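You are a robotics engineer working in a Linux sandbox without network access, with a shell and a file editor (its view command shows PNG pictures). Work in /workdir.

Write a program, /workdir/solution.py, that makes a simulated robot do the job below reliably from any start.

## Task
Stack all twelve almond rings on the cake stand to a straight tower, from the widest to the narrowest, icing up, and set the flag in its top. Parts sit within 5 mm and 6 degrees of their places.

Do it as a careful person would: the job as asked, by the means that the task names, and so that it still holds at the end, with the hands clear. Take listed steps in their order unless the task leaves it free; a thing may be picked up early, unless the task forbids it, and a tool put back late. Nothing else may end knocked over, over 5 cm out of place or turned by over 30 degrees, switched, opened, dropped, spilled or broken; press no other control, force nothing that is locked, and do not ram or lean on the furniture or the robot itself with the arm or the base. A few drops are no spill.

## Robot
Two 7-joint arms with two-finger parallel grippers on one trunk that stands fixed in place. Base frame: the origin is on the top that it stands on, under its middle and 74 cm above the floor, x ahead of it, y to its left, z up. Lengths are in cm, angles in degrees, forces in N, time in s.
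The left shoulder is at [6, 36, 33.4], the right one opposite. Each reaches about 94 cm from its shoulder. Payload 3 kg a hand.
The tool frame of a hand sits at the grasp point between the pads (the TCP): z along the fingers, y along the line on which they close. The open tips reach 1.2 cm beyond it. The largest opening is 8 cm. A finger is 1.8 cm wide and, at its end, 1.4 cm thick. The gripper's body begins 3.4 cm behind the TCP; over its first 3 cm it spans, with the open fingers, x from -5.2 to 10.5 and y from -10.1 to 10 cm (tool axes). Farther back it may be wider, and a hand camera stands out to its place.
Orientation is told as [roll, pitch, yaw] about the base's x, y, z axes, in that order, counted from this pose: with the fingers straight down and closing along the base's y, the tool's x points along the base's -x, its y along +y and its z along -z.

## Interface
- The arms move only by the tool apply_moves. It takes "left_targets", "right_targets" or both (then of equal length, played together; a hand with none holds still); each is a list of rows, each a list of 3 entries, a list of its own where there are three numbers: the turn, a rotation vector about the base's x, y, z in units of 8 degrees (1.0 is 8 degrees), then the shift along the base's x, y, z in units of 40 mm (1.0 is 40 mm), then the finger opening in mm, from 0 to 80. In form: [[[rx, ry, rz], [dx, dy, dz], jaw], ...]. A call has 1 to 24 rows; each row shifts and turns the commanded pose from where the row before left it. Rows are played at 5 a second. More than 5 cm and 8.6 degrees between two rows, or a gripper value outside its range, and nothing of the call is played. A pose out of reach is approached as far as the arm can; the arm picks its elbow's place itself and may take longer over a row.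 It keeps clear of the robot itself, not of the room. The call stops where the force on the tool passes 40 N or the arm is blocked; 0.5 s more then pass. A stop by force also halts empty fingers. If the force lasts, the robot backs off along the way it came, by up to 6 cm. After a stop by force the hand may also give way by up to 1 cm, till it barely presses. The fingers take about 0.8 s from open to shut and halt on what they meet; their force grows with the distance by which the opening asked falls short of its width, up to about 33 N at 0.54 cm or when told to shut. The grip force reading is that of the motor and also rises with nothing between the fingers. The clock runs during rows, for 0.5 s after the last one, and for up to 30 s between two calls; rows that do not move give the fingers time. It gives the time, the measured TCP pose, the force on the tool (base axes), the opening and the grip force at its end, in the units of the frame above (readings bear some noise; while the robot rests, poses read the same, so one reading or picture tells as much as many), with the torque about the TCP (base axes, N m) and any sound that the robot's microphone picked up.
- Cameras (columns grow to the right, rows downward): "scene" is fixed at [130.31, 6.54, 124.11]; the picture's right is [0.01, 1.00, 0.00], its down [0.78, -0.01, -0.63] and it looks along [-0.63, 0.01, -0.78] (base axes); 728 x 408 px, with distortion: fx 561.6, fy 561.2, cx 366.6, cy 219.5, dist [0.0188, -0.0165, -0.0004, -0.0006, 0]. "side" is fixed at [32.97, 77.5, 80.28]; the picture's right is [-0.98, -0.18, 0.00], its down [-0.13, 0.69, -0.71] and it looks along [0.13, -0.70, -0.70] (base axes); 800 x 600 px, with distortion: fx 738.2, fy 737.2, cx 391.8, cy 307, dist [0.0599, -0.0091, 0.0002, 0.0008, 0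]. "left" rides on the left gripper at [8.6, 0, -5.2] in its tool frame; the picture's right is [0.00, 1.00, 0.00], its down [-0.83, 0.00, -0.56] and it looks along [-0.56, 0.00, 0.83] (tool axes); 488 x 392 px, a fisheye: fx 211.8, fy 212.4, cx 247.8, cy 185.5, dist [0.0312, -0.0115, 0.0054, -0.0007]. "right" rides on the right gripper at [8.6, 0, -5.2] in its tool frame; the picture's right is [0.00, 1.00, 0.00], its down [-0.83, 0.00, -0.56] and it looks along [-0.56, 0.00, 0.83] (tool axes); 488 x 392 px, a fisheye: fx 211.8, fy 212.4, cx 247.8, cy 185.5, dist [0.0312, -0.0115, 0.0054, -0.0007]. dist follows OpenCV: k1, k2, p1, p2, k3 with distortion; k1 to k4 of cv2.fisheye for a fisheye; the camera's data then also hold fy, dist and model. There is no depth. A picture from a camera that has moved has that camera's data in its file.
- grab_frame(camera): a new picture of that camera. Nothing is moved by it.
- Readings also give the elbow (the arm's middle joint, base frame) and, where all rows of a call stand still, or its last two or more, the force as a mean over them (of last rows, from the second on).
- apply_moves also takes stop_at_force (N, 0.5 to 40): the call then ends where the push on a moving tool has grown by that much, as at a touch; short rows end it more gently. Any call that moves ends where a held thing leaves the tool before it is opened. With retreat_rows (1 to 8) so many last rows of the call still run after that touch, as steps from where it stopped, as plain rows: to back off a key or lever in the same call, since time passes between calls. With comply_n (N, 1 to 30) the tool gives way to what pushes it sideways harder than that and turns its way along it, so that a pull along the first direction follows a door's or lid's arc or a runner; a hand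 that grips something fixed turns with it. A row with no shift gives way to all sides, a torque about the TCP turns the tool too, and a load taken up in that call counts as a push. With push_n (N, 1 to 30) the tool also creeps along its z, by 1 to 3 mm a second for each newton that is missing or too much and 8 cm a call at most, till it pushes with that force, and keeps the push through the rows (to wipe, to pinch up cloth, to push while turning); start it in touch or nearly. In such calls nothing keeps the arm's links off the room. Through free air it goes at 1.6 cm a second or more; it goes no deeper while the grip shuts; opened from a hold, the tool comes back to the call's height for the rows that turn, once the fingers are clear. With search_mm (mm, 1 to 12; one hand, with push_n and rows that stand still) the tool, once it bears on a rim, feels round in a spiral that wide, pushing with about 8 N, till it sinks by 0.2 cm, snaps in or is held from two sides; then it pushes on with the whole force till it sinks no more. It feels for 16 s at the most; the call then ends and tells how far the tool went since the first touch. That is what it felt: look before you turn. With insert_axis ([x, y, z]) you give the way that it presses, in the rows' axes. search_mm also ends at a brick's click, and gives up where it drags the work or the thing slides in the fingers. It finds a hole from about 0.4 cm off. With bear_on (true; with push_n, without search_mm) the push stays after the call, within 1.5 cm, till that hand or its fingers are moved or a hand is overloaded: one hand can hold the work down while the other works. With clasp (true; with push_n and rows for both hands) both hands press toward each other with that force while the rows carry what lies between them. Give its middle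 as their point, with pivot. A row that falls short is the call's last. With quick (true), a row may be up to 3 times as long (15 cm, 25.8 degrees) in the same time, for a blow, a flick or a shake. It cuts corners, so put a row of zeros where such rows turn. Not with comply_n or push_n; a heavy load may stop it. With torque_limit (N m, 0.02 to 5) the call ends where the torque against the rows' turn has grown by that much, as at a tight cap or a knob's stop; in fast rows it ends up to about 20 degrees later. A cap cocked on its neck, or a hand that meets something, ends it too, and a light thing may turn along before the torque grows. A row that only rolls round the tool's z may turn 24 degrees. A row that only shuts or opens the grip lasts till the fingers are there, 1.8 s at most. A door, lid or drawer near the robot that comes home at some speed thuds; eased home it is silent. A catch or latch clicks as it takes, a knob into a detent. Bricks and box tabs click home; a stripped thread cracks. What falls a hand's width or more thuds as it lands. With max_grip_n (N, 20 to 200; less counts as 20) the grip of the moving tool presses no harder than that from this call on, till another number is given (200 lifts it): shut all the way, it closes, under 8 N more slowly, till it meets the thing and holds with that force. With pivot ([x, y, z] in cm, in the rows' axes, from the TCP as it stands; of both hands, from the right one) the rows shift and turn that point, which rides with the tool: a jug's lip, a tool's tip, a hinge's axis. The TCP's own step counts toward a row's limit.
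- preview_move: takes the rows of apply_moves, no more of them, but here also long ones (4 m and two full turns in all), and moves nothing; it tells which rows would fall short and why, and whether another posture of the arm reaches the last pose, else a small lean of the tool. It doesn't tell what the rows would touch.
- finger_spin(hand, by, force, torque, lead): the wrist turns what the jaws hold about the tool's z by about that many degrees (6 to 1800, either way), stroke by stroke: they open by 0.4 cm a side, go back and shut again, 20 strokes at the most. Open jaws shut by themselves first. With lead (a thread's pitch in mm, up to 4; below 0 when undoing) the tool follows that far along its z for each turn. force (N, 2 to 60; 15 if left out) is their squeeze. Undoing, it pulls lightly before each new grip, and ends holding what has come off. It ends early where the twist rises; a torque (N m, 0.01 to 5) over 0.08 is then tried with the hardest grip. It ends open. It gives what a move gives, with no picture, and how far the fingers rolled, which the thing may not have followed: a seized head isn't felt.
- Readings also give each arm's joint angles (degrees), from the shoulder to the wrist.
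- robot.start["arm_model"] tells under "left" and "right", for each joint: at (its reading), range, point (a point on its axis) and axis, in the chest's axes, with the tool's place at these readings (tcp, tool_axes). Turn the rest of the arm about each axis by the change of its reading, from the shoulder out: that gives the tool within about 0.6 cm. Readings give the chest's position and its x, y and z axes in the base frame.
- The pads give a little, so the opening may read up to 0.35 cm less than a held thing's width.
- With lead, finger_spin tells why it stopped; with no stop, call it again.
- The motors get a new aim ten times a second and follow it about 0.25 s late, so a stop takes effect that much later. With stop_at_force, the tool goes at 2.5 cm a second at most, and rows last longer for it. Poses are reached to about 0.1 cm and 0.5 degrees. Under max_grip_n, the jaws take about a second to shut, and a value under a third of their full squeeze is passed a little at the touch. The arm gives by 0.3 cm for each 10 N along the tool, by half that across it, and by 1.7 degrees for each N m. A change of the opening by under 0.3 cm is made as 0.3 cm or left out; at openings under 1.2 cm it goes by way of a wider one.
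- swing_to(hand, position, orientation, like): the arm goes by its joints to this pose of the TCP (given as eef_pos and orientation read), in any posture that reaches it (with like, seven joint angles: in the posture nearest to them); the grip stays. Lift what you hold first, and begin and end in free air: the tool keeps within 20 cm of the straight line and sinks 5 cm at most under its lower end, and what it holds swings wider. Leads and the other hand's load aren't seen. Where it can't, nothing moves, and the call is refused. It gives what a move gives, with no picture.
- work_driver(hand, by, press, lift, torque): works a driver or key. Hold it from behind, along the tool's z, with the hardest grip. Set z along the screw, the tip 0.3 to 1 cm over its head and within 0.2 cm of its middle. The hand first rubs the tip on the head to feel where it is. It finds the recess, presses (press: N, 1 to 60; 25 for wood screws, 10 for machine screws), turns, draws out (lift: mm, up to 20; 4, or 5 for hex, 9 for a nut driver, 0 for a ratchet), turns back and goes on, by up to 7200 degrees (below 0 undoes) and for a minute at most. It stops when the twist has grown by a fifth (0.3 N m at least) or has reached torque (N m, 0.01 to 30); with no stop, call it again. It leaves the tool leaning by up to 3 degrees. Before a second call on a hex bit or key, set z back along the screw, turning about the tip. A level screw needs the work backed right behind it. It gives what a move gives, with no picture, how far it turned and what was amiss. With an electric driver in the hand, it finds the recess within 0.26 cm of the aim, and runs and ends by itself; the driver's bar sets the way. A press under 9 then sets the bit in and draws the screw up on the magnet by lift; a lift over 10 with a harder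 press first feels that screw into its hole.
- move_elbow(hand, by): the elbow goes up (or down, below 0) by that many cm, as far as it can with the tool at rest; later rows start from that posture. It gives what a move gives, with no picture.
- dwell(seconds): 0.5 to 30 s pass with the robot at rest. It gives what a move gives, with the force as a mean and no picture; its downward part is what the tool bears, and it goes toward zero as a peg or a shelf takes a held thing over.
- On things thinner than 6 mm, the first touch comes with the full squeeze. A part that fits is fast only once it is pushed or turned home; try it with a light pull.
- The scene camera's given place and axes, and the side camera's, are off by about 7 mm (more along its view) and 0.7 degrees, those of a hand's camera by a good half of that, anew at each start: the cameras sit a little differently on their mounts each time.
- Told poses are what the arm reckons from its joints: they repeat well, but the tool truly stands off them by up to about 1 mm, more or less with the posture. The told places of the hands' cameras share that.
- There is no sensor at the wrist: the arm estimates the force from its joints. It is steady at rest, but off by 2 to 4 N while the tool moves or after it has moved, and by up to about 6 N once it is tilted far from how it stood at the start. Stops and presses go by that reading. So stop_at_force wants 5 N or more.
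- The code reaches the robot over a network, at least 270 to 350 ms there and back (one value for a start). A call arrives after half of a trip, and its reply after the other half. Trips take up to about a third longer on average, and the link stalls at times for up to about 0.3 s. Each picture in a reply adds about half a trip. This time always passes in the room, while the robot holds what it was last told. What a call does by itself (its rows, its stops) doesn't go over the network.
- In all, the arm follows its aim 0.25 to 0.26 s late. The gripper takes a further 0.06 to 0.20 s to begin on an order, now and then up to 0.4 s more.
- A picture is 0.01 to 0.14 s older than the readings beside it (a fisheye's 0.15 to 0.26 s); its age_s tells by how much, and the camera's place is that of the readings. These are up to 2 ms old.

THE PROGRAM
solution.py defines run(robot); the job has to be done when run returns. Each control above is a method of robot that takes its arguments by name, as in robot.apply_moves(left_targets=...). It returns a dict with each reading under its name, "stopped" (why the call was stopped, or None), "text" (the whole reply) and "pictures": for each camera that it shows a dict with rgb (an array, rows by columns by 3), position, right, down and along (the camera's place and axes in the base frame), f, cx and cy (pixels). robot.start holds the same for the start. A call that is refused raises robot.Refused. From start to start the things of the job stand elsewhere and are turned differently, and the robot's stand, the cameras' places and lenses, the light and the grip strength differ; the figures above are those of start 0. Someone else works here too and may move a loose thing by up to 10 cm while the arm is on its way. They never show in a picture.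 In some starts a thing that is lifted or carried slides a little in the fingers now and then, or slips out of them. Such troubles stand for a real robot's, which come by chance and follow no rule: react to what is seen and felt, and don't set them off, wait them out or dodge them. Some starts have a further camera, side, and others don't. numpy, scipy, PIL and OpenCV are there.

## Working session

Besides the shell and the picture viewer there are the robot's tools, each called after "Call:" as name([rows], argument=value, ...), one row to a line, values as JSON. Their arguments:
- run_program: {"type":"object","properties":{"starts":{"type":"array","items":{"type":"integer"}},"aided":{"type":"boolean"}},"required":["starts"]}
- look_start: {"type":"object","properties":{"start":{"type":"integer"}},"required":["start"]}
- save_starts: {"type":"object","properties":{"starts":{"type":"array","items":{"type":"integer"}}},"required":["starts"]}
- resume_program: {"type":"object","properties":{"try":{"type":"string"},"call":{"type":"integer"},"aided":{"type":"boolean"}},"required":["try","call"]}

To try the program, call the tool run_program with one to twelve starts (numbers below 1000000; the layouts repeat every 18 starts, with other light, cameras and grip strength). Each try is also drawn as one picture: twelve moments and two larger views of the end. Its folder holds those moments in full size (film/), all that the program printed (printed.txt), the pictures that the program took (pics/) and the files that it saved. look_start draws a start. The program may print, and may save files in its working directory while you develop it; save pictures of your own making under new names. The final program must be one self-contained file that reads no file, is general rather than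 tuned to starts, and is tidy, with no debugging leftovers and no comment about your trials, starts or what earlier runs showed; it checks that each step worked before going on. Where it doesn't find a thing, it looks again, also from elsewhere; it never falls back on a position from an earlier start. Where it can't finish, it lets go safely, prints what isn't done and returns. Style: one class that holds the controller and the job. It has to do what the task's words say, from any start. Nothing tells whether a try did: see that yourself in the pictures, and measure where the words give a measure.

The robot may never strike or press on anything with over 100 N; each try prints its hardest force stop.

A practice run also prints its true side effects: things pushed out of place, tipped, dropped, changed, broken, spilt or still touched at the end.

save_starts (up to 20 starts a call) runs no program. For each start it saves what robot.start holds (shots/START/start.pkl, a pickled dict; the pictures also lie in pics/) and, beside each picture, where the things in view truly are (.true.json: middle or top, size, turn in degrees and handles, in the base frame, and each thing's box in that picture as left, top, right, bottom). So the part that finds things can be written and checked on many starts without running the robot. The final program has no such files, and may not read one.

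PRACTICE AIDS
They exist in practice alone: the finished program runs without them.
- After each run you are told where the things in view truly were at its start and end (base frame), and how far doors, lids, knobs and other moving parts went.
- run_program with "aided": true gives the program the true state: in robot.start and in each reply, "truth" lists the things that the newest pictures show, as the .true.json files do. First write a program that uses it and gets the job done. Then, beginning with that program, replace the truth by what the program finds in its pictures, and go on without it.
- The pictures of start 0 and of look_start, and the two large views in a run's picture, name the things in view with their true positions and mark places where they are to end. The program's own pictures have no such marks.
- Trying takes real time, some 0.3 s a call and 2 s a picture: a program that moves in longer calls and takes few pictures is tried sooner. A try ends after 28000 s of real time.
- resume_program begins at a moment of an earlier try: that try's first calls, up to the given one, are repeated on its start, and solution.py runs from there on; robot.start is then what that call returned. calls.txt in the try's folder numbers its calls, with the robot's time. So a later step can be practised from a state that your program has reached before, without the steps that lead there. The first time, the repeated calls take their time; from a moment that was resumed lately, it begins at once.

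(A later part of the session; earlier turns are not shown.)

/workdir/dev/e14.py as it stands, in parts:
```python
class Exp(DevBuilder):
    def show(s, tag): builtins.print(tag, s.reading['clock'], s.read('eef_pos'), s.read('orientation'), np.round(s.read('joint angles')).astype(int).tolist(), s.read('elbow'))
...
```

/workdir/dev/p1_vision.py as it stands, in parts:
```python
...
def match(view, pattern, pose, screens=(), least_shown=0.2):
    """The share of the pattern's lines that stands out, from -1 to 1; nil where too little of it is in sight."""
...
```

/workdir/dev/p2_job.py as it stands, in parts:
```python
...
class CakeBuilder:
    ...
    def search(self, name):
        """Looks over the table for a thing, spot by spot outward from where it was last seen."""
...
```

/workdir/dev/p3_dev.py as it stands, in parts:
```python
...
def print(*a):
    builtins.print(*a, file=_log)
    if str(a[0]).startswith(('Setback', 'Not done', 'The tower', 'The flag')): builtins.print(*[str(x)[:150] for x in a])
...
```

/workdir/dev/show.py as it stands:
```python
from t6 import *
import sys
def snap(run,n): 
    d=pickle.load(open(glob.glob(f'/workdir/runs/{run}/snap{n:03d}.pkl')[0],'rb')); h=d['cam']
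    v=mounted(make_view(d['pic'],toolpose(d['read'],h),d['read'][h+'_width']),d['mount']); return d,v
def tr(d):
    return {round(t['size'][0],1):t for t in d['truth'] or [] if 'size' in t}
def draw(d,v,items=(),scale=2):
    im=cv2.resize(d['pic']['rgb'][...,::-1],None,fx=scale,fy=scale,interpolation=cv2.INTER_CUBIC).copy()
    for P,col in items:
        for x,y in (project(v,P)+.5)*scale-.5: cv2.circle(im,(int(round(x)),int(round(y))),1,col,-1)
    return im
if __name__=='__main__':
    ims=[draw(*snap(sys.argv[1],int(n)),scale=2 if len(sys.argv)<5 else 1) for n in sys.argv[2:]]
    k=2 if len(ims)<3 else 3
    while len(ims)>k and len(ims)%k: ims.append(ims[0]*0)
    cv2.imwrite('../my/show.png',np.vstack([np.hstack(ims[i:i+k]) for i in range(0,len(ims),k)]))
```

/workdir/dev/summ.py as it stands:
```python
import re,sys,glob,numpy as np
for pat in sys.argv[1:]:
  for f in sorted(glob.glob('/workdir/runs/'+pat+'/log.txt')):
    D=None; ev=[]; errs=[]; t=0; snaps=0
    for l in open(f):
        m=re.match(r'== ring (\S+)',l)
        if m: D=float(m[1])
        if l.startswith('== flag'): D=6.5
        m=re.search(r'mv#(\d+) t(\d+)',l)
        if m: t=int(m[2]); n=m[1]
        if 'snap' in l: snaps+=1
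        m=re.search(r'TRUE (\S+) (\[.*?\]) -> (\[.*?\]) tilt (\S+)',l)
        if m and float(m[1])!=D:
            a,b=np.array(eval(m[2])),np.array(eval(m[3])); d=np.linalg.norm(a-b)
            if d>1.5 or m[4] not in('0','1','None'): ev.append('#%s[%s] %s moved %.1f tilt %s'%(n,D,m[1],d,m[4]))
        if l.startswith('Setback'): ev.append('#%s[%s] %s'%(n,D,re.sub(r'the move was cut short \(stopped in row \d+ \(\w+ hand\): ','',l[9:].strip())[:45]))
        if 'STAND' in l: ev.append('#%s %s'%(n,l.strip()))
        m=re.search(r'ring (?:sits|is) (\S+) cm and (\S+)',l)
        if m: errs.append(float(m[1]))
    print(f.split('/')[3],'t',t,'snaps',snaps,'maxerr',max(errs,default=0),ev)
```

Call:
run_program(starts=[48,49,50,51,52,53], aided=true)

```text
start 48: the program ran to its end; ended at 633 s after 372 calls; force stops 0; side effects: none; picture: runs/063_start48/film.png
truly, at the start (base frame, cm): china cake stand middle [36.0, -12.7, 1.7], turned 129.0 degrees; almond ring middle [60.3, -39.9, 1.1], turned 130.0 degrees; almond ring middle [9.6, 11.9, 1.1], turned 175.0 degrees; almond ring middle [61.6, -20.0, 1.1], turned -156.0 degrees; almond ring middle [29.2, 13.4, 1.1], turned -111.0 degrees; almond ring middle [18.7, 23.9, 1.1], turned -74.0 degrees; almond ring middle [49.0, -29.0, 1.1], turned -45.0 degrees; almond ring middle [18.8, 0.8, 1.1], turned 0.0 degrees; almond ring middle [72.1, -29.9, 1.1], turned 127.0 degrees; almond ring middle [60.3, -39.9, 1.1], turned 66.0 degrees; almond ring middle [9.6, 11.9, 1.1], turned 111.0 degrees; almond ring middle [61.6, -20.0, 1.1], turned 140.0 degrees; almond ring middle [29.2, 13.4, 1.1], turned -175.0 degrees; marzipan top with flag middle [27.4, 4.5, 4.2], turned 148.0 degrees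; almond ring sheet middle [60.9, -30.4, 0.4], turned 130.0 degrees
truly, at the end (base frame, cm): china cake stand middle [36.0, -12.7, 1.7], turned 129.0 degrees; almond ring middle [35.9, -12.7, 4.1], turned 57.0 degrees; almond ring middle [36.0, -12.8, 5.4], turned 120.0 degrees; almond ring middle [35.9, -12.7, 6.7], turned 141.0 degrees; almond ring middle [35.9, -12.8, 8.0], turned -128.0 degrees; almond ring middle [36.0, -12.7, 9.3], turned 146.0 degrees; almond ring middle [36.0, -12.7, 10.5], turned -23.0 degrees; almond ring middle [36.0, -12.8, 11.8], turned -10.0 degrees; almond ring middle [36.0, -12.8, 13.1], turned 169.0 degrees; almond ring middle [36.0, -12.7, 14.4], turned 105.0 degrees; almond ring middle [35.8, -12.6, 15.7], turned 25.0 degrees; almond ring middle [35.9, -12.8, 17.0], turned 159.0 degrees; almond ring middle [35.9, -12.7, 18.3], turned 95.0 degrees; marzipan top with flag middle [34.7, -11.4, 21.8], turned 133.0 degrees; almond ring sheet middle [60.9, -30.4, 0.4], turned 130.0 degrees
Setback: the 6.8 cm ring isn't in the fingers.
Setback: the 5.2 cm ring isn't in the fingers.
The flag is 24.94 cm and 1.0 degrees off its place.
Setback: the flag isn't in the fingers.
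The flag is 25.04 cm and 1.3 degrees off its place.
The flag is 0.14 cm and 0.8 degrees off its place.
The tower stands and the flag is set.

start 49: the program ran to its end; ended at 575 s after 364 calls; force stops 0; side effects: none; picture: runs/063_start49/film.png
truly, at the start (base frame, cm): china cake stand middle [36.2, 11.8, 1.7], turned 46.0 degrees; almond ring middle [7.5, -15.7, 1.1], turned 50.0 degrees; almond ring middle [58.4, 38.2, 1.1], turned 84.0 degrees; almond ring middle [27.3, -13.5, 1.1], turned 124.0 degrees; almond ring middle [59.9, 18.6, 1.1], turned 158.0 degrees; almond ring middle [70.4, 29.0, 1.1], turned -165.0 degrees; almond ring middle [16.2, -2.7, 1.1], turned -125.0 degrees; almond ring middle [46.1, 28.1, 1.1], turned -52.0 degrees; almond ring middle [18.0, -27.1, 1.1], turned -51.0 degrees; almond ring middle [7.5, -15.7, 1.1], turned -14.0 degrees; almond ring middle [58.4, 38.2, 1.1], turned 20.0 degrees; almond ring middle [27.3, -13.5, 1.1], turned 60.0 degrees; almond ring middle [59.9, 18.6, 1.1], turned 94.0 degrees; marzipan top with flag middle [51.0, 20.5, 4.2], turned 57.0 degrees; almond ring tray middle [58.6, 28.3, 0.7], turned 47.0 degrees
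truly, at the end (base frame, cm): china cake stand middle [36.2, 11.8, 1.7], turned 46.0 degrees; almond ring middle [36.1, 11.7, 4.1], turned -161.0 degrees; almond ring middle [36.1, 11.8, 5.4], turned 37.0 degrees; almond ring middle [36.2, 11.8, 6.7], turned 155.0 degrees; almond ring middle [36.2, 11.7, 8.0], turned 132.0 degrees; almond ring middle [36.2, 11.7, 9.3], turned 170.0 degrees; almond ring middle [36.2, 11.7, 10.5], turned -92.0 degrees; almond ring middle [36.2, 11.7, 11.8], turned -79.0 degrees; almond ring middle [36.2, 11.8, 13.1], turned 58.0 degrees; almond ring middle [36.2, 11.8, 14.4], turned 5.0 degrees; almond ring middle [36.2, 11.7, 15.7], turned -25.0 degrees; almond ring middle [36.2, 11.8, 17.0], turned 87.0 degrees; almond ring middle [36.2, 11.7, 18.3], turned 76.0 degrees; marzipan top with flag middle [37.3, 12.8, 21.8], turned 45.0 degrees; almond ring tray middle [58.6, 28.3, 0.7], turned 47.0 degrees
Setback: the move was cut short (stopped in row 8 (left hand): the held thing left the tool; the commanded pose is now the measured one).
Setback: the move was cut short (stopped in row 4 (left hand): the held thing left the tool; the commanded pose is now the measured one).
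The flag is 23.62 cm and 0.5 degrees off its place.
The flag is 0.30 cm and 0.8 degrees off its place.
The tower stands and the flag is set.

start 50: the program ran to its end; ended at 813 s after 518 calls; force stops 0; side effects: none; picture: runs/063_start50/film.png
truly, at the start (base frame, cm): china cake stand middle [37.1, 6.7, 1.7], turned 45.0 degrees; almond ring middle [8.7, -14.2, 1.1], turned 39.0 degrees; almond ring middle [58.9, 34.2, 1.1], turned 92.0 degrees; almond ring middle [28.6, -15.8, 1.1], turned 113.0 degrees; almond ring middle [63.0, 15.0, 1.1], turned 166.0 degrees; almond ring middle [72.0, 26.8, 1.1], turned -157.0 degrees; almond ring middle [19.8, -3.1, 1.1], turned -136.0 degrees; almond ring middle [49.1, 23.7, 1.1], turned -83.0 degrees; almond ring middle [16.9, -27.4, 1.1], turned -62.0 degrees; almond ring middle [8.7, -14.2, 1.1], turned -25.0 degrees; almond ring middle [58.9, 34.2, 1.1], turned 28.0 degrees; almond ring middle [28.6, -15.8, 1.1], turned 49.0 degrees; almond ring middle [63.0, 15.0, 1.1], turned 102.0 degrees; marzipan top with flag middle [53.9, 15.6, 4.2], turned 65.0 degrees; almond ring tray middle [60.3, 24.4, 0.7], turned 55.0 degrees
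truly, at the end (base frame, cm): china cake stand middle [37.1, 6.7, 1.7], turned 45.0 degrees; almond ring middle [37.1, 6.7, 4.1], turned 86.0 degrees; almond ring middle [37.2, 6.8, 5.4], turned 49.0 degrees; almond ring middle [37.2, 6.8, 6.7], turned 135.0 degrees; almond ring middle [37.1, 6.7, 8.0], turned 144.0 degrees; almond ring middle [37.1, 6.8, 9.3], turned 163.0 degrees; almond ring middle [37.1, 6.7, 10.5], turned -108.0 degrees; almond ring middle [37.4, 7.4, 11.8], turned -113.0 degrees; almond ring middle [37.2, 6.7, 13.1], turned -29.0 degrees; almond ring middle [37.1, 6.7, 14.4], turned 18.0 degrees; almond ring middle [37.1, 6.7, 15.7], turned -9.0 degrees; almond ring middle [37.1, 6.7, 17.0], turned 82.0 degrees; almond ring middle [37.1, 6.7, 18.3], turned 140.0 degrees; marzipan top with flag middle [37.9, 8.0, 21.8], turned 60.0 degrees; almond ring tray middle [60.3, 24.4, 0.7], turned 55.0 degrees; almond ring sheet middle [18.2, -15.0, 0.4], turned 39.0 degrees
Setback: the 8.4 cm ring isn't in the fingers.
The flag is 24.98 cm and 0.6 degrees off its place.
Setback: the fingers didn't get hold of the flag.
The flag is 24.96 cm and 0.6 degrees off its place.
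Setback: the fingers didn't get hold of the flag.
The flag is 24.91 cm and 0.6 degrees off its place.
Setback: the fingers didn't get hold of the flag.
The flag is 24.92 cm and 0.8 degrees off its place.
The flag is 0.45 cm and 1.8 degrees off its place.
The tower stands and the flag is set.

start 51: the program ran to its end; ended at 568 s after 349 calls; force stops 0; side effects: none; picture: runs/063_start51/film.png
truly, at the start (base frame, cm): china cake stand middle [38.2, 7.4, 1.7], turned 43.0 degrees; almond ring middle [10.7, -17.4, 1.1], turned 51.0 degrees; almond ring middle [58.8, 36.9, 1.1], turned 82.0 degrees; almond ring middle [30.5, -15.0, 1.1], turned 125.0 degrees; almond ring middle [59.7, 17.2, 1.1], turned 156.0 degrees; almond ring middle [70.5, 27.3, 1.1], turned -167.0 degrees; almond ring middle [19.3, -4.3, 1.1], turned -124.0 degrees; almond ring middle [47.4, 28.1, 1.1], turned -93.0 degrees; almond ring middle [21.3, -28.7, 1.1], turned -50.0 degrees; almond ring middle [10.7, -17.4, 1.1], turned -13.0 degrees; almond ring middle [58.8, 36.9, 1.1], turned 18.0 degrees; almond ring middle [30.5, -15.0, 1.1], turned 61.0 degrees; almond ring middle [59.7, 17.2, 1.1], turned 92.0 degrees; marzipan top with flag middle [50.8, 19.4, 4.2], turned 55.0 degrees; almond ring tray middle [58.6, 27.0, 0.7], turned 45.0 degrees
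truly, at the end (base frame, cm): china cake stand middle [38.2, 7.4, 1.7], turned 43.0 degrees; almond ring middle [38.2, 7.4, 4.1], turned 135.0 degrees; almond ring middle [38.2, 7.3, 5.4], turned 46.0 degrees; almond ring middle [38.2, 7.4, 6.7], turned 140.0 degrees; almond ring middle [38.2, 7.3, 8.0], turned 133.0 degrees; almond ring middle [38.2, 7.4, 9.3], turned 160.0 degrees; almond ring middle [38.2, 7.4, 10.5], turned -99.0 degrees; almond ring middle [38.2, 7.3, 11.8], turned -130.0 degrees; almond ring middle [38.1, 7.4, 13.1], turned -16.0 degrees; almond ring middle [38.2, 7.3, 14.4], turned 22.0 degrees; almond ring middle [38.2, 7.4, 15.7], turned -20.0 degrees; almond ring middle [38.2, 7.3, 17.0], turned 82.0 degrees; almond ring middle [38.2, 7.4, 18.3], turned 70.0 degrees; marzipan top with flag middle [39.3, 8.5, 21.8], turned 44.0 degrees; almond ring sheet middle [20.1, -16.3, 0.4], turned 51.0 degrees; almond ring tray middle [58.6, 27.0, 0.7], turned 45.0 degrees
The flag is 23.54 cm and 0.9 degrees off its place.
The flag is 0.27 cm and 1.4 degrees off its place.
The tower stands and the flag is set.

start 52: the program ran to its end; ended at 610 s after 366 calls; force stops 0; side effects: none; picture: runs/063_start52/film.png
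truly, at the start (base frame, cm): china cake stand middle [39.6, 8.4, 1.7], turned 44.0 degrees; almond ring middle [8.9, -16.5, 1.1], turned 52.0 degrees; almond ring middle [61.9, 34.9, 1.1], turned 88.0 degrees; almond ring middle [28.7, -13.5, 1.1], turned 126.0 degrees; almond ring middle [64.7, 15.4, 1.1], turned 162.0 degrees; almond ring middle [74.5, 26.5, 1.1], turned -161.0 degrees; almond ring middle [17.2, -3.1, 1.1], turned -123.0 degrees; almond ring middle [51.4, 25.1, 1.1], turned -87.0 degrees; almond ring middle [19.9, -27.5, 1.1], turned -49.0 degrees; almond ring middle [8.9, -16.5, 1.1], turned -12.0 degrees; almond ring middle [61.9, 34.9, 1.1], turned 24.0 degrees; almond ring middle [28.7, -13.5, 1.1], turned 62.0 degrees; almond ring middle [64.7, 15.4, 1.1], turned 98.0 degrees; marzipan top with flag middle [55.6, 16.8, 4.2], turned 61.0 degrees; almond ring tray middle [62.7, 25.0, 0.7], turned 51.0 degrees
truly, at the end (base frame, cm): china cake stand middle [39.6, 8.4, 1.7], turned 44.0 degrees; almond ring middle [39.6, 8.3, 4.1], turned 116.0 degrees; almond ring middle [39.6, 8.4, 5.4], turned 52.0 degrees; almond ring middle [39.6, 8.4, 6.7], turned 155.0 degrees; almond ring middle [39.6, 8.4, 8.0], turned 147.0 degrees; almond ring middle [39.6, 8.4, 9.3], turned 168.0 degrees; almond ring middle [39.5, 8.4, 10.5], turned -45.0 degrees; almond ring middle [39.6, 8.3, 11.8], turned -126.0 degrees; almond ring middle [39.6, 8.4, 13.1], turned -13.0 degrees; almond ring middle [39.6, 8.3, 14.4], turned 40.0 degrees; almond ring middle [39.6, 8.3, 15.7], turned -10.0 degrees; almond ring middle [39.6, 8.4, 17.0], turned 67.0 degrees; almond ring middle [39.6, 8.4, 18.3], turned 86.0 degrees; marzipan top with flag middle [40.7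, 9.5, 21.8], turned 45.0 degrees; almond ring sheet middle [18.3, -15.1, 0.4], turned 52.0 degrees; almond ring tray middle [62.6, 25.1, 0.7], turned 51.0 degrees
Setback: the move was cut short (stopped in row 6 (left hand): the held thing left the tool; the commanded pose is now the measured one).
Setback: the move was cut short (stopped in row 3 (left hand): the held thing left the tool; the commanded pose is now the measured one).
The flag is 24.28 cm and 0.2 degrees off its place.
The flag is 0.15 cm and 0.9 degrees off its place.
The tower stands and the flag is set.

start 53: the program ran to its end; ended at 544 s after 345 calls; force stops 0; side effects: none; picture: runs/063_start53/film.png
truly, at the start (base frame, cm): china cake stand middle [37.1, 6.7, 1.7], turned 45.0 degrees; almond ring middle [10.2, -16.3, 1.1], turned 45.0 degrees; almond ring middle [60.5, 35.7, 1.1], turned 74.0 degrees; almond ring middle [30.1, -16.0, 1.1], turned 119.0 degrees; almond ring middle [58.5, 16.1, 1.1], turned 148.0 degrees; almond ring middle [70.6, 24.5, 1.1], turned -175.0 degrees; almond ring middle [20.2, -4.2, 1.1], turned -130.0 degrees; almond ring middle [48.0, 28.7, 1.1], turned -101.0 degrees; almond ring middle [20.7, -28.6, 1.1], turned 62.0 degrees; almond ring middle [10.2, -16.3, 1.1], turned -19.0 degrees; almond ring middle [60.5, 35.7, 1.1], turned 10.0 degrees; almond ring middle [30.1, -16.0, 1.1], turned 55.0 degrees; almond ring middle [58.5, 16.1, 1.1], turned 84.0 degrees; marzipan top with flag middle [50.0, 19.6, 4.2], turned 47.0 degrees; almond ring tray middle [58.8, 25.9, 0.7], turned 37.0 degrees
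truly, at the end (base frame, cm): china cake stand middle [37.1, 6.7, 1.7], turned 45.0 degrees; almond ring middle [37.1, 6.7, 4.1], turned 150.0 degrees; almond ring middle [37.1, 6.7, 5.4], turned 32.0 degrees; almond ring middle [37.2, 6.7, 6.7], turned 136.0 degrees; almond ring middle [37.1, 6.7, 8.0], turned 128.0 degrees; almond ring middle [37.2, 6.6, 9.3], turned 145.0 degrees; almond ring middle [37.2, 6.6, 10.5], turned -102.0 degrees; almond ring middle [37.1, 6.6, 11.8], turned -135.0 degrees; almond ring middle [37.1, 6.6, 13.1], turned 97.0 degrees; almond ring middle [37.2, 6.6, 14.4], turned 22.0 degrees; almond ring middle [37.2, 6.6, 15.7], turned -30.0 degrees; almond ring middle [37.2, 6.6, 17.0], turned 72.0 degrees; almond ring middle [37.1, 6.7, 18.3], turned 54.0 degrees; marzipan top with flag middle [38.5, 7.4, 21.8], turned 28.0 degrees; almond ring sheet middle [19.7, -16.2, 0.4], turned 45.0 degrees; almond ring tray middle [58.8, 25.9, 0.7], turned 37.0 degrees
The flag is 24.09 cm and 0.6 degrees off its place.
The flag is 0.24 cm and 1.2 degrees off its place.
The tower stands and the flag is set.
```

```bash
cd /workdir && python3 dev/summ.py '063_*'; awk '/== ring 8.4/{f=1} /== ring 7.6/{f=0} f' runs/063_start50/log.txt | sed 's/ q \[.*//; s/np.float64//; s/array//' | cut -c1-170 | head -48
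```

```text
063_start48 t 632 snaps 83 maxerr 0.14 ["#222[6.8] the 6.8 cm ring isn't in the fingers.", "#261[5.2] the 5.2 cm ring isn't in the fingers.", "#314[6.5] the flag isn't in the fingers."]
063_start49 t 574 snaps 88 maxerr 0.12 ['#199[8.4] the held thing left the tool; the commanded p', '#299[5.2] the held thing left the tool; the commanded p']
063_start50 t 813 snaps 92 maxerr 0.13 ["#200[8.4] the 8.4 cm ring isn't in the fingers.", "#355[6.5] the fingers didn't get hold of the flag.", "#418[6.5] the fingers didn't get hold of the flag.", "#481[6.5] the fingers didn't get hold of the flag."]
063_start51 t 568 snaps 91 maxerr 0.14 []
063_start52 t 609 snaps 89 maxerr 0.17 ['#177[9.2] the held thing left the tool; the commanded p', '#214[8.4] the held thing left the tool; the commanded p']
063_start53 t 543 snaps 88 maxerr 0.14 []
== ring 8.4
      pv left hand would fall short: row 11 (row 11: the arm would meet the robot's body; short by 1.8 cm and 0.0 degrees; no clear posture reaches the last pose from her
      pv left hand would fall short: row 11 (row 11: the arm would meet the robot's body; short by 3.4 cm and 0.0 degrees; no clear posture reaches the last pose from her
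      mv#189 t284 18 [16.8, -23.15, 10.95] [0.2, -13.9, -150.4] w 2.47 0.0 F [-1.3, -2.2, -3.0]
      snap 47 ['pick_ring', 'approach_ring']
      seen 8.4(16.9,-27.5) 7.6(8.4,-14.5) 6.8(58.9,34.4) 6.0(28.6,-15.9) 5.2(62.5,15.1) | stand [37.1  6.6] | flag (([53.2, 14. ,  2. ]), 65, 0.7)
      pv left hand would fall short: row 5 (row 5: the arm would meet the robot's body; short by 2.0 cm and 0.0 degrees; no clear posture reaches the last pose from here;
      pv left hand would fall short: row 7 (row 7: the arm would meet the robot's body; short by 3.5 cm and 0.0 degrees; no clear posture reaches the last pose from here;
      mv#194 t290 6 [15.26, -24.53, 3.5] [0.0, -13.8, -150.5] w 2.47 0.0 F [-1.4, 0.2, -2.5]
      snap 48 ['pick_ring', 'approach_ring']
    approach_ring refit_ring 0.91 (([ 16.95, -27.47,   1.07]), (0.7))
      mv#196 t292 5 [15.32, -24.57, 1.96] [0.0, -13.8, -150.5] w 2.47 0.0 F [-2.1, -0.5, -1.9]
      mv#197 t294 4 [15.32, -24.56, 1.95] [-0.1, -13.8, -150.5] w 1.64 3.9 F [-2.0, -0.5, -1.7]
      mv#198 t295 2 [15.31, -24.56, 1.95] [-0.1, -13.8, -150.5] w 1.64 3.7 F [-2.0, -0.5, -1.9]
      mv#199 t297 4 [15.31, -24.56, 1.95] [-0.1, -13.9, -150.5] w 1.62 7.4 F [-2.0, -0.4, -1.8]
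      TRUE 8.4 [16.7, -27.6, 1.1] -> [16.9, -27.5, 3.7] tilt 14 yaw -62.0
      mv#200 t298 3 [15.3, -24.51, 4.99] [-0.1, -13.8, -150.5] w 1.6 7.6 F [-1.2, -1.5, -4.1]
      snap 49 ['pick_ring', 'see_held_ring']
    see_held_ring refit_ring 0.36 (([ 16.95, -27.2 ,   3.46]), (11.6))
    see_held_ring find_ring 0.39 (([ 17.07, -28.1 ,   3.38]), (10.3))
Setback: the 8.4 cm ring isn't in the fingers.
      TRUE 8.4 [16.9, -27.5, 3.7] -> [17.1, -27.4, 5.5] tilt 21 yaw -58.0
      mv#202 t301 3 [15.32, -24.53, 6.92] [-0.1, -13.9, -150.5] w 1.58 6.5 F [-1.2, 0.1, -2.1]
      TRUE 9.2 [37.0, 6.7, 11.9] -> [37.4, 7.4, 11.9] tilt 0 yaw -113.0
      TRUE 8.4 [17.1, -27.4, 5.5] -> [37.2, 6.6, 14.3] tilt 16 yaw -30.0
      mv#205 t307 21 [34.22, 8.33, 15.47] [0.1, -14.6, -120.3] w 1.56 6.8 F [-2.3, 0.5, -1.9]
      snap 50 ['carry_to', 'see_held_ring']
    see_held_ring refit_ring 0.97 (([37.1 ,  6.48, 14.34]), (14.1))
      TRUE 8.4 [37.2, 6.6, 14.3] -> [37.2, 6.8, 14.5] tilt 2 yaw -30.0
      mv#207 t310 6 [34.3, 8.72, 15.51] [3.2, -28.3, -121.2] w 1.56 6.5 F [-0.1, -0.3, -2.7]
      snap 51 ['carry_to', 'see_held_ring']
    see_held_ring refit_ring 0.98 (([37.1 ,  6.68, 14.51]), (0.9))
      TRUE 8.4 [37.2, 6.8, 14.5] -> [37.1, 6.7, 13.7] tilt 1 yaw -30.0
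      mv#209 t311 3 [34.26, 8.63, 14.72] [3.5, -29.1, -120.8] w 1.56 6.5 F [-0.9, -0.2, -1.1]
      TRUE 8.4 [37.1, 6.7, 13.7] -> [37.2, 6.7, 13.2] tilt 1 yaw -29.0
      mv#210 t313 3 [34.27, 8.65, 14.2] [3.5, -29.1, -120.8] w 1.56 6.1 F [1.2, 0.3, 0.8]
      mv#211 t314 4 [34.27, 8.65, 14.2] [3.5, -29.1, -120.8] w 2.46 0.1 F [1.2, 0.3, 0.9]
      mv#212 t316 4 [34.29, 8.64, 18.14] [3.5, -29.0, -120.8] w 2.46 0.1 F [-1.1, -0.3, -2.4]
      snap 52 ['next_step', 'place_ring']
    place_ring refit_ring 0.92 (([37.13,  6.65, 13.11]), (0.6))
The 8.4 cm ring is 0.09 cm and 0.6 degrees off its place.
```

```bash
cd /workdir && c() { sed 's/ q \[.*//; s/np.float64//; s/array//; s/ F \[.*//' | grep -v ' pv ' | cut -c1-140; }; grep -B9 -A7 "ring isn't in the fingers" runs/063_start48/log.txt | c; echo; grep -B7 -A7 "flag isn't in the fingers" runs/063_start48/log.txt | c;  awk '/== flag/{f=1} f' runs/063_start50/log.txt | grep -o ' w 0\.[0-9]* [0-9.]*' | tr '\n' ';' | sed 's/ w //g'; cd dev; python3 show.py 063_start50 49 50
```

```text
      snap 56 ['pick_ring', 'approach_ring']
    approach_ring refit_ring 0.69 (([ 9.39, 11.79,  1.11]), (0.7))
      mv#220 t355 5 [9.31, 11.81, 1.93] [0.2, -7.2, -139.4] w 7.99 0.1
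      mv#221 t357 4 [9.32, 11.81, 1.93] [0.2, -7.2, -139.4] w 6.77 7.7
      TRUE 6.8 [9.2, 11.7, 1.1] -> [9.2, 11.7, 4.0] tilt 0 yaw 111.0
      mv#222 t358 4 [9.3, 11.73, 4.88] [0.2, -7.2, -139.4] w 6.77 7.8
      snap 57 ['pick_ring', 'see_held_ring']
    see_held_ring refit_ring 0.42 (([ 9.34, 11.8 ,  4.13]), (0.4))
    see_held_ring find_ring 0.58 (([ 9.69, 11.51,  2.96]), (20.9))
Setback: the 6.8 cm ring isn't in the fingers.
      TRUE 6.8 [9.2, 11.7, 4.0] -> [9.3, 11.7, 6.1] tilt 0 yaw 110.0
      mv#224 t361 3 [9.37, 11.79, 6.93] [0.1, -7.2, -139.4] w 6.77 7.8
      TRUE 6.8 [9.3, 11.7, 6.1] -> [35.8, -12.6, 17.2] tilt 1 yaw 25.0
      mv#227 t368 22 [35.92, -12.64, 18.03] [0.2, -8.1, 135.1] w 6.77 7.7
      snap 58 ['carry_to', 'see_held_ring']
    see_held_ring refit_ring 0.9 (([ 35.95, -12.62,  17.21]), (0.3))
      TRUE 6.8 [35.8, -12.6, 17.2] -> [35.8, -12.6, 16.3] tilt 1 yaw 25.0
--
      snap 66 ['pick_ring', 'approach_ring']
    approach_ring refit_ring 0.7 (([29.68, 13.08,  1.11]), (0.6))
      mv#259 t417 5 [29.68, 13.08, 1.86] [0.0, -0.1, -135.9] w 6.44 0.0
      mv#260 t419 4 [29.68, 13.08, 1.87] [0.0, -0.1, -135.9] w 5.15 8.1
      TRUE 5.2 [29.6, 13.0, 1.1] -> [29.6, 13.0, 4.1] tilt 0 yaw -176.0
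      mv#261 t420 4 [29.67, 13.02, 4.88] [0.0, -0.1, -135.9] w 5.15 8.1
      snap 67 ['pick_ring', 'see_held_ring']
    see_held_ring refit_ring 0.41 (([29.72, 13.11,  4.21]), (1.7))
    see_held_ring find_ring 0.5 (([30.15, 13.16,  3.14]), (28.0))
Setback: the 5.2 cm ring isn't in the fingers.
      TRUE 5.2 [29.6, 13.0, 4.1] -> [29.6, 13.0, 6.1] tilt 0 yaw -176.0
      mv#263 t423 3 [29.68, 13.03, 6.86] [0.0, 0.0, -135.9] w 5.15 7.8
      TRUE 5.2 [29.6, 13.0, 6.1] -> [35.9, -12.7, 19.8] tilt 1 yaw 95.0
      mv#266 t429 18 [35.93, -12.73, 20.59] [0.5, -0.3, 135.1] w 5.15 7.6
      snap 68 ['carry_to', 'see_held_ring']
    see_held_ring refit_ring 0.95 (([ 35.89, -12.72,  19.8 ]), (1.4))
      TRUE 5.2 [35.9, -12.7, 19.8] -> [35.9, -12.7, 18.9] tilt 1 yaw 95.0

      mv#309 t515 4 [28.86, 3.47, 6.34] [-0.1, 0.1, 149.2] w 0.5 0.1
      mv#310 t517 2 [28.86, 3.47, 6.33] [-0.1, 0.1, 149.2] w 2.59 0.0
      mv#311 t520 4 [28.86, 3.47, 6.32] [-0.1, 0.1, 149.2] w 0.54 0.1
      mv#312 t521 2 [28.86, 3.47, 6.32] [-0.1, 0.1, 149.2] w 2.63 0.1
      mv#313 t524 4 [28.86, 3.48, 6.37] [-0.1, 0.1, 149.2] w 0.25 3.0
      mv#314 t526 5 [28.87, 3.47, 9.34] [-0.1, 0.1, 149.2] w 0.36 0.2
      snap 73 ['see_held_flag', 'see_marzipan']
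Setback: the flag isn't in the fingers.
      mv#316 t528 4 [28.87, 3.47, 9.33] [-0.1, 0.1, 149.2] w 2.56 0.1
      mv#317 t530 3 [28.87, 3.46, 9.37] [-0.1, 0.1, 149.2] w 3.06 0.0
      mv#318 t532 5 [28.86, 3.46, 15.37] [-0.1, 0.1, 149.2] w 3.06 0.0
      mv#320 t536 12 [36.73, -6.42, 28.18] [0.2, 19.7, 83.2] w 3.06 0.0
      snap 74 ['check_tower', 'look_down_at']
    check_tower find_ring 1.0 (([ 35.91, -12.64,  18.32]), (1.4))
The 5.2 cm ring is 0.09 cm and 1.4 degrees off its place.
0.34 0.0;0.26 0.4;0.32 0.0;0.26 1.3;0.32 0.1;0.26 0.7;0.32 0.0;0.26 0.4;0.32 0.0;0.26 0.5;0.32 0.0;0.26 0.1;0.32 0.1;0.26 0.3;0.32 0.0;0.26 0.5;0.32 0.1;0.26 0.3;0.32 0.1;0.26 1.0;0.32 0.0;0.26 0.6;0.32 0.0;0.26 0.7;0.32 0.0;0.26 0.9;0.32 0.1;0.26 0.6;0.32 0.1;0.26 0.3;0.32 0.0;0.26 1.0;0.32 0.0;0.26 0.3;0.32 0.1;0.26 0.1;0.32 0.1;0.26 0.8;0.32 0.1;0.26 0.8;0.32 0.1;0.26 0.7;0.32 0.0;0.26 0.3;0.32 0.0;0.26 0.0;0.32 0.0;0.26 0.7;0.32 0.0;0.26 0.2;0.32 0.1;0.26 0.4;0.32 0.1;0.26 0.3;0.32 0.1;0.26 0.6;0.32 0.0;0.26 0.7;0.32 0.1;0.26 0.2;0.32 0.1;0.26 0.3;0.32 0.1;0.26 0.3;0.32 0.0;0.26 0.8;0.32 0.0;0.26 0.4;0.32 0.0;0.26 0.4;0.32 0.0;0.26 1.0;0.32 0.0;0.28 0.9;0.26 2.2;0.26 1.9;0.26 2.0;0.26 2.5;0.26 2.2;0.26 2.1;
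```

View /workdir/my/show.png

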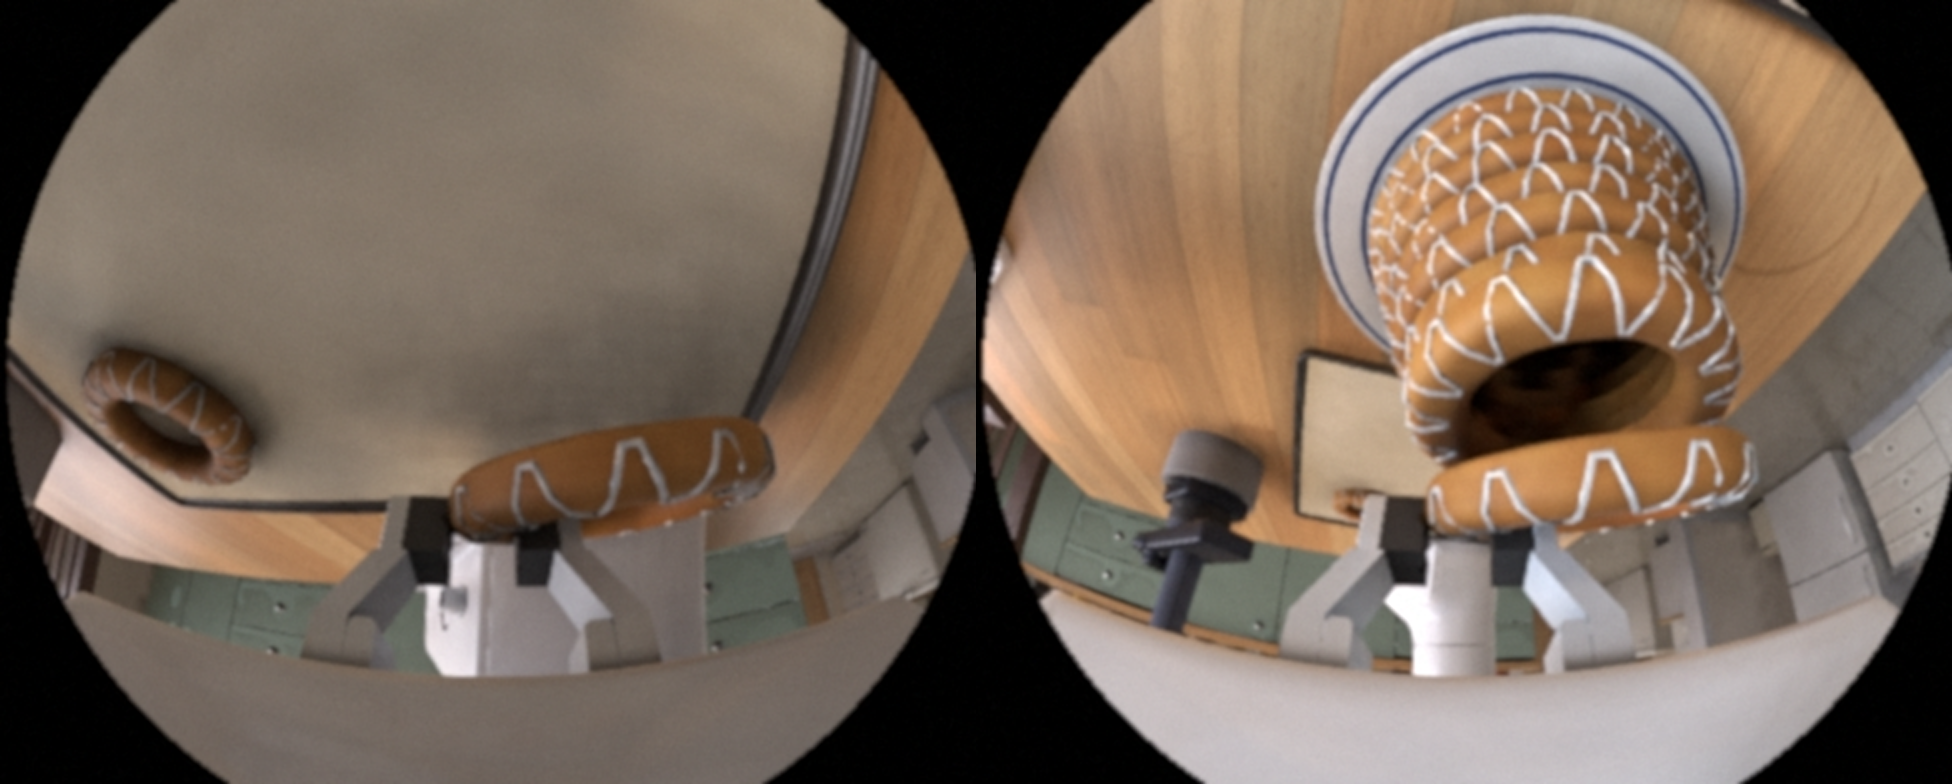

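```bash
cd /workdir/dev && cat > t44.py <<'E'
from show import *
rows=[]
for a in sys.argv[1:]:
    run,n=a.split(':'); d,v=snap(run,int(n))
    im=d['pic']['rgb'][...,::-1]; ic=np.repeat((np.clip(v.icing/0.3+0.3,0,1)*255).astype(np.uint8)[...,None],3,2)
    rows.append(np.vstack([cv2.resize(x[110:310,120:400],None,fx=1.7,fy=1.7,interpolation=cv2.INTER_CUBIC) for x in (im,ic)]))
cv2.imwrite('../my/show.png',np.hstack(rows))
E
python3 t44.py 063_start48:57 063_start48:67 063_start48:66 063_start50:49
```

```text
(no output)
```

View /workdir/my/show.png

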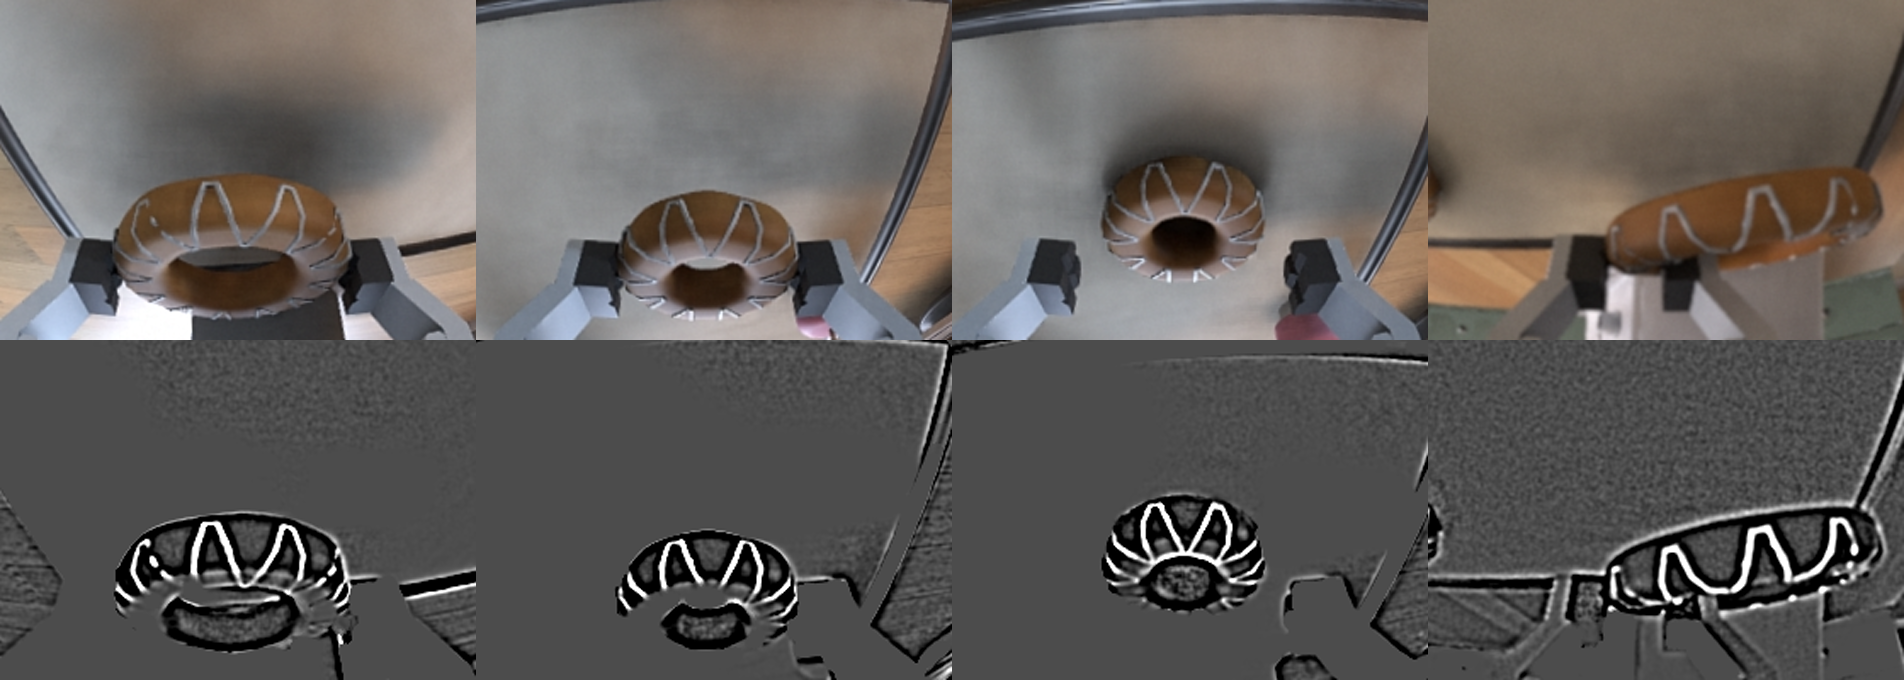

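```bash
cd /workdir && python3 - <<'E'
import re,glob,collections
for f in sorted(glob.glob('runs/0[456][039]_*/log.txt')):
    if f[5:8] in('040','043','050','053'): continue
    D=None; out=[]; n=None
    for l in open(f):
        m=re.match(r'== ring (\S+)',l)
        if m: D=m[1]
        m=re.search(r'snap (\d+)',l)
        if m: n=m[1]
        m=re.search(r'(\w+) refit_ring (\S+)',l)
        if m and float(m[2])<0.78: out.append('%s:%s#%s=%s'%(D,m[1][0],n,m[2][1:]))
    if out: print(f.split('/')[1],' '.join(out))
E
```

```text
049_start20 10.0:s#41=.23 10.0:s#42=.28
049_start30 5.2:s#79=.63
060_start43 12.4:s#24=.77
060_start44 10.0:s#40=.3
060_start46 8.4:s#54=.77
063_start48 6.8:a#56=.69 6.8:s#57=.42 5.2:a#66=.7 5.2:s#67=.41
063_start50 8.4:s#49=.36
063_start51 8.4:a#57=.18
063_start52 10.0:s#40=.72
```

```bash
cd /workdir && c() { sed 's/ q \[.*//; s/np.float64//; s/array//; s/ F \[.*//' | grep -v ' pv l' | cut -c1-200; }; awk '/== ring 8.4/{f=1} /== ring 7.6/{f=0} f' runs/063_start51/log.txt | c | head -24; grep -A6 'snap 40' runs/060_start44/log.txt | c; cd dev; python3 show.py 063_start51 55 56 57 58 59 60
```

```text
== ring 8.4
      mv#181 t292 7 [37.92, 0.92, 22.09] [0.1, 20.2, -87.2] w 2.45 0.2
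      snap 47 ['search', 'look_down_at']
      seen 7.6(10.5,-17.8) 6.8(59.0,36.9) 6.0(31.3,-14.9) 5.2(59.5,17.0) | stand [38.2  7.4] | flag (([49.9, 18. ,  2. ]), 55, 0.65)
      mv#184 t297 13 [56.35, 17.31, 22.13] [0.1, 20.1, -60.5] w 2.45 0.1
      snap 48 ['search', 'look_down_at']
      seen 7.6(10.5,-17.8) 6.8(59.0,36.9) 6.0(31.3,-14.9) 5.2(59.5,17.0) | stand [38.2  7.4] | flag (([49.9, 18. ,  2. ]), 55, 0.65)
      mv#187 t301 12 [36.15, 27.38, 22.09] [0.0, 20.2, -52.9] w 2.45 0.1
      snap 49 ['search', 'look_down_at']
      seen 7.6(10.5,-17.8) 6.8(59.0,36.9) 6.0(31.3,-14.9) 5.2(59.5,17.0) | stand [38.2  7.4] | flag (([49.9, 18. ,  2. ]), 55, 0.65)
      mv#190 t308 20 [24.74, -14.09, 22.07] [0.1, 20.1, -64.9] w 2.45 0.0
      snap 50 ['search', 'look_down_at']
      seen 7.6(10.5,-17.8) 6.8(59.0,36.9) 6.0(31.3,-14.9) 5.2(59.5,17.0) | stand [38.2  7.4] | flag (([49.9, 18. ,  2. ]), 55, 0.65)
      mv#193 t313 15 [53.43, -14.63, 22.07] [0.0, 20.2, -88.3] w 2.45 0.1
      snap 51 ['search', 'look_down_at']
      seen 7.6(10.5,-17.8) 6.8(59.0,36.9) 6.0(31.3,-14.9) 5.2(59.5,17.0) | stand [38.2  7.4] | flag (([49.9, 18. ,  2. ]), 55, 0.65)
      mv#196 t317 11 [65.68, 1.23, 22.17] [-0.1, 20.0, -71.5] w 2.45 0.1
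      snap 52 ['search', 'look_down_at']
      seen 7.6(10.5,-17.8) 6.8(59.0,36.9) 6.0(31.3,-14.9) 5.2(59.5,17.0) | stand [38.2  7.4] | flag (([49.9, 18. ,  2. ]), 55, 0.65)
      mv#199 t323 17 [41.67, 28.32, 22.16] [0.0, 19.8, -50.0] w 2.45 0.0
      snap 53 ['search', 'look_down_at']
      seen 7.6(10.5,-17.8) 6.8(59.0,36.9) 6.0(31.3,-14.9) 5.2(59.5,17.0) | stand [38.2  7.4] | flag (([49.9, 18. ,  2. ]), 57, 0.75)
      mv#202 t329 17 [17.4, 4.73, 22.16] [0.2, 20.1, -24.0] w 2.45 0.1
      snap 54 ['search', 'look_down_at']
      snap 40 ['carry_to', 'see_held_ring']
    see_held_ring refit_ring 0.3 (([37.21,  6.87, 11.87]), (5.5))
    see_held_ring find_ring 0.85 (([37.48,  6.92, 11.71]), (1.4))
      TRUE 10.0 [37.3, 6.9, 11.7] -> [37.1, 6.8, 11.2] tilt 1 yaw -66.0
      mv#149 t230 3 [39.12, 3.08, 12.23] [-0.7, 0.7, -150.3] w 1.6 9.4
      TRUE 10.0 [37.1, 6.8, 11.2] -> [37.1, 6.8, 10.6] tilt 1 yaw -66.0
      mv#150 t231 3 [39.15, 3.11, 11.69] [-0.7, 0.7, -150.3] w 1.6 9.4
```

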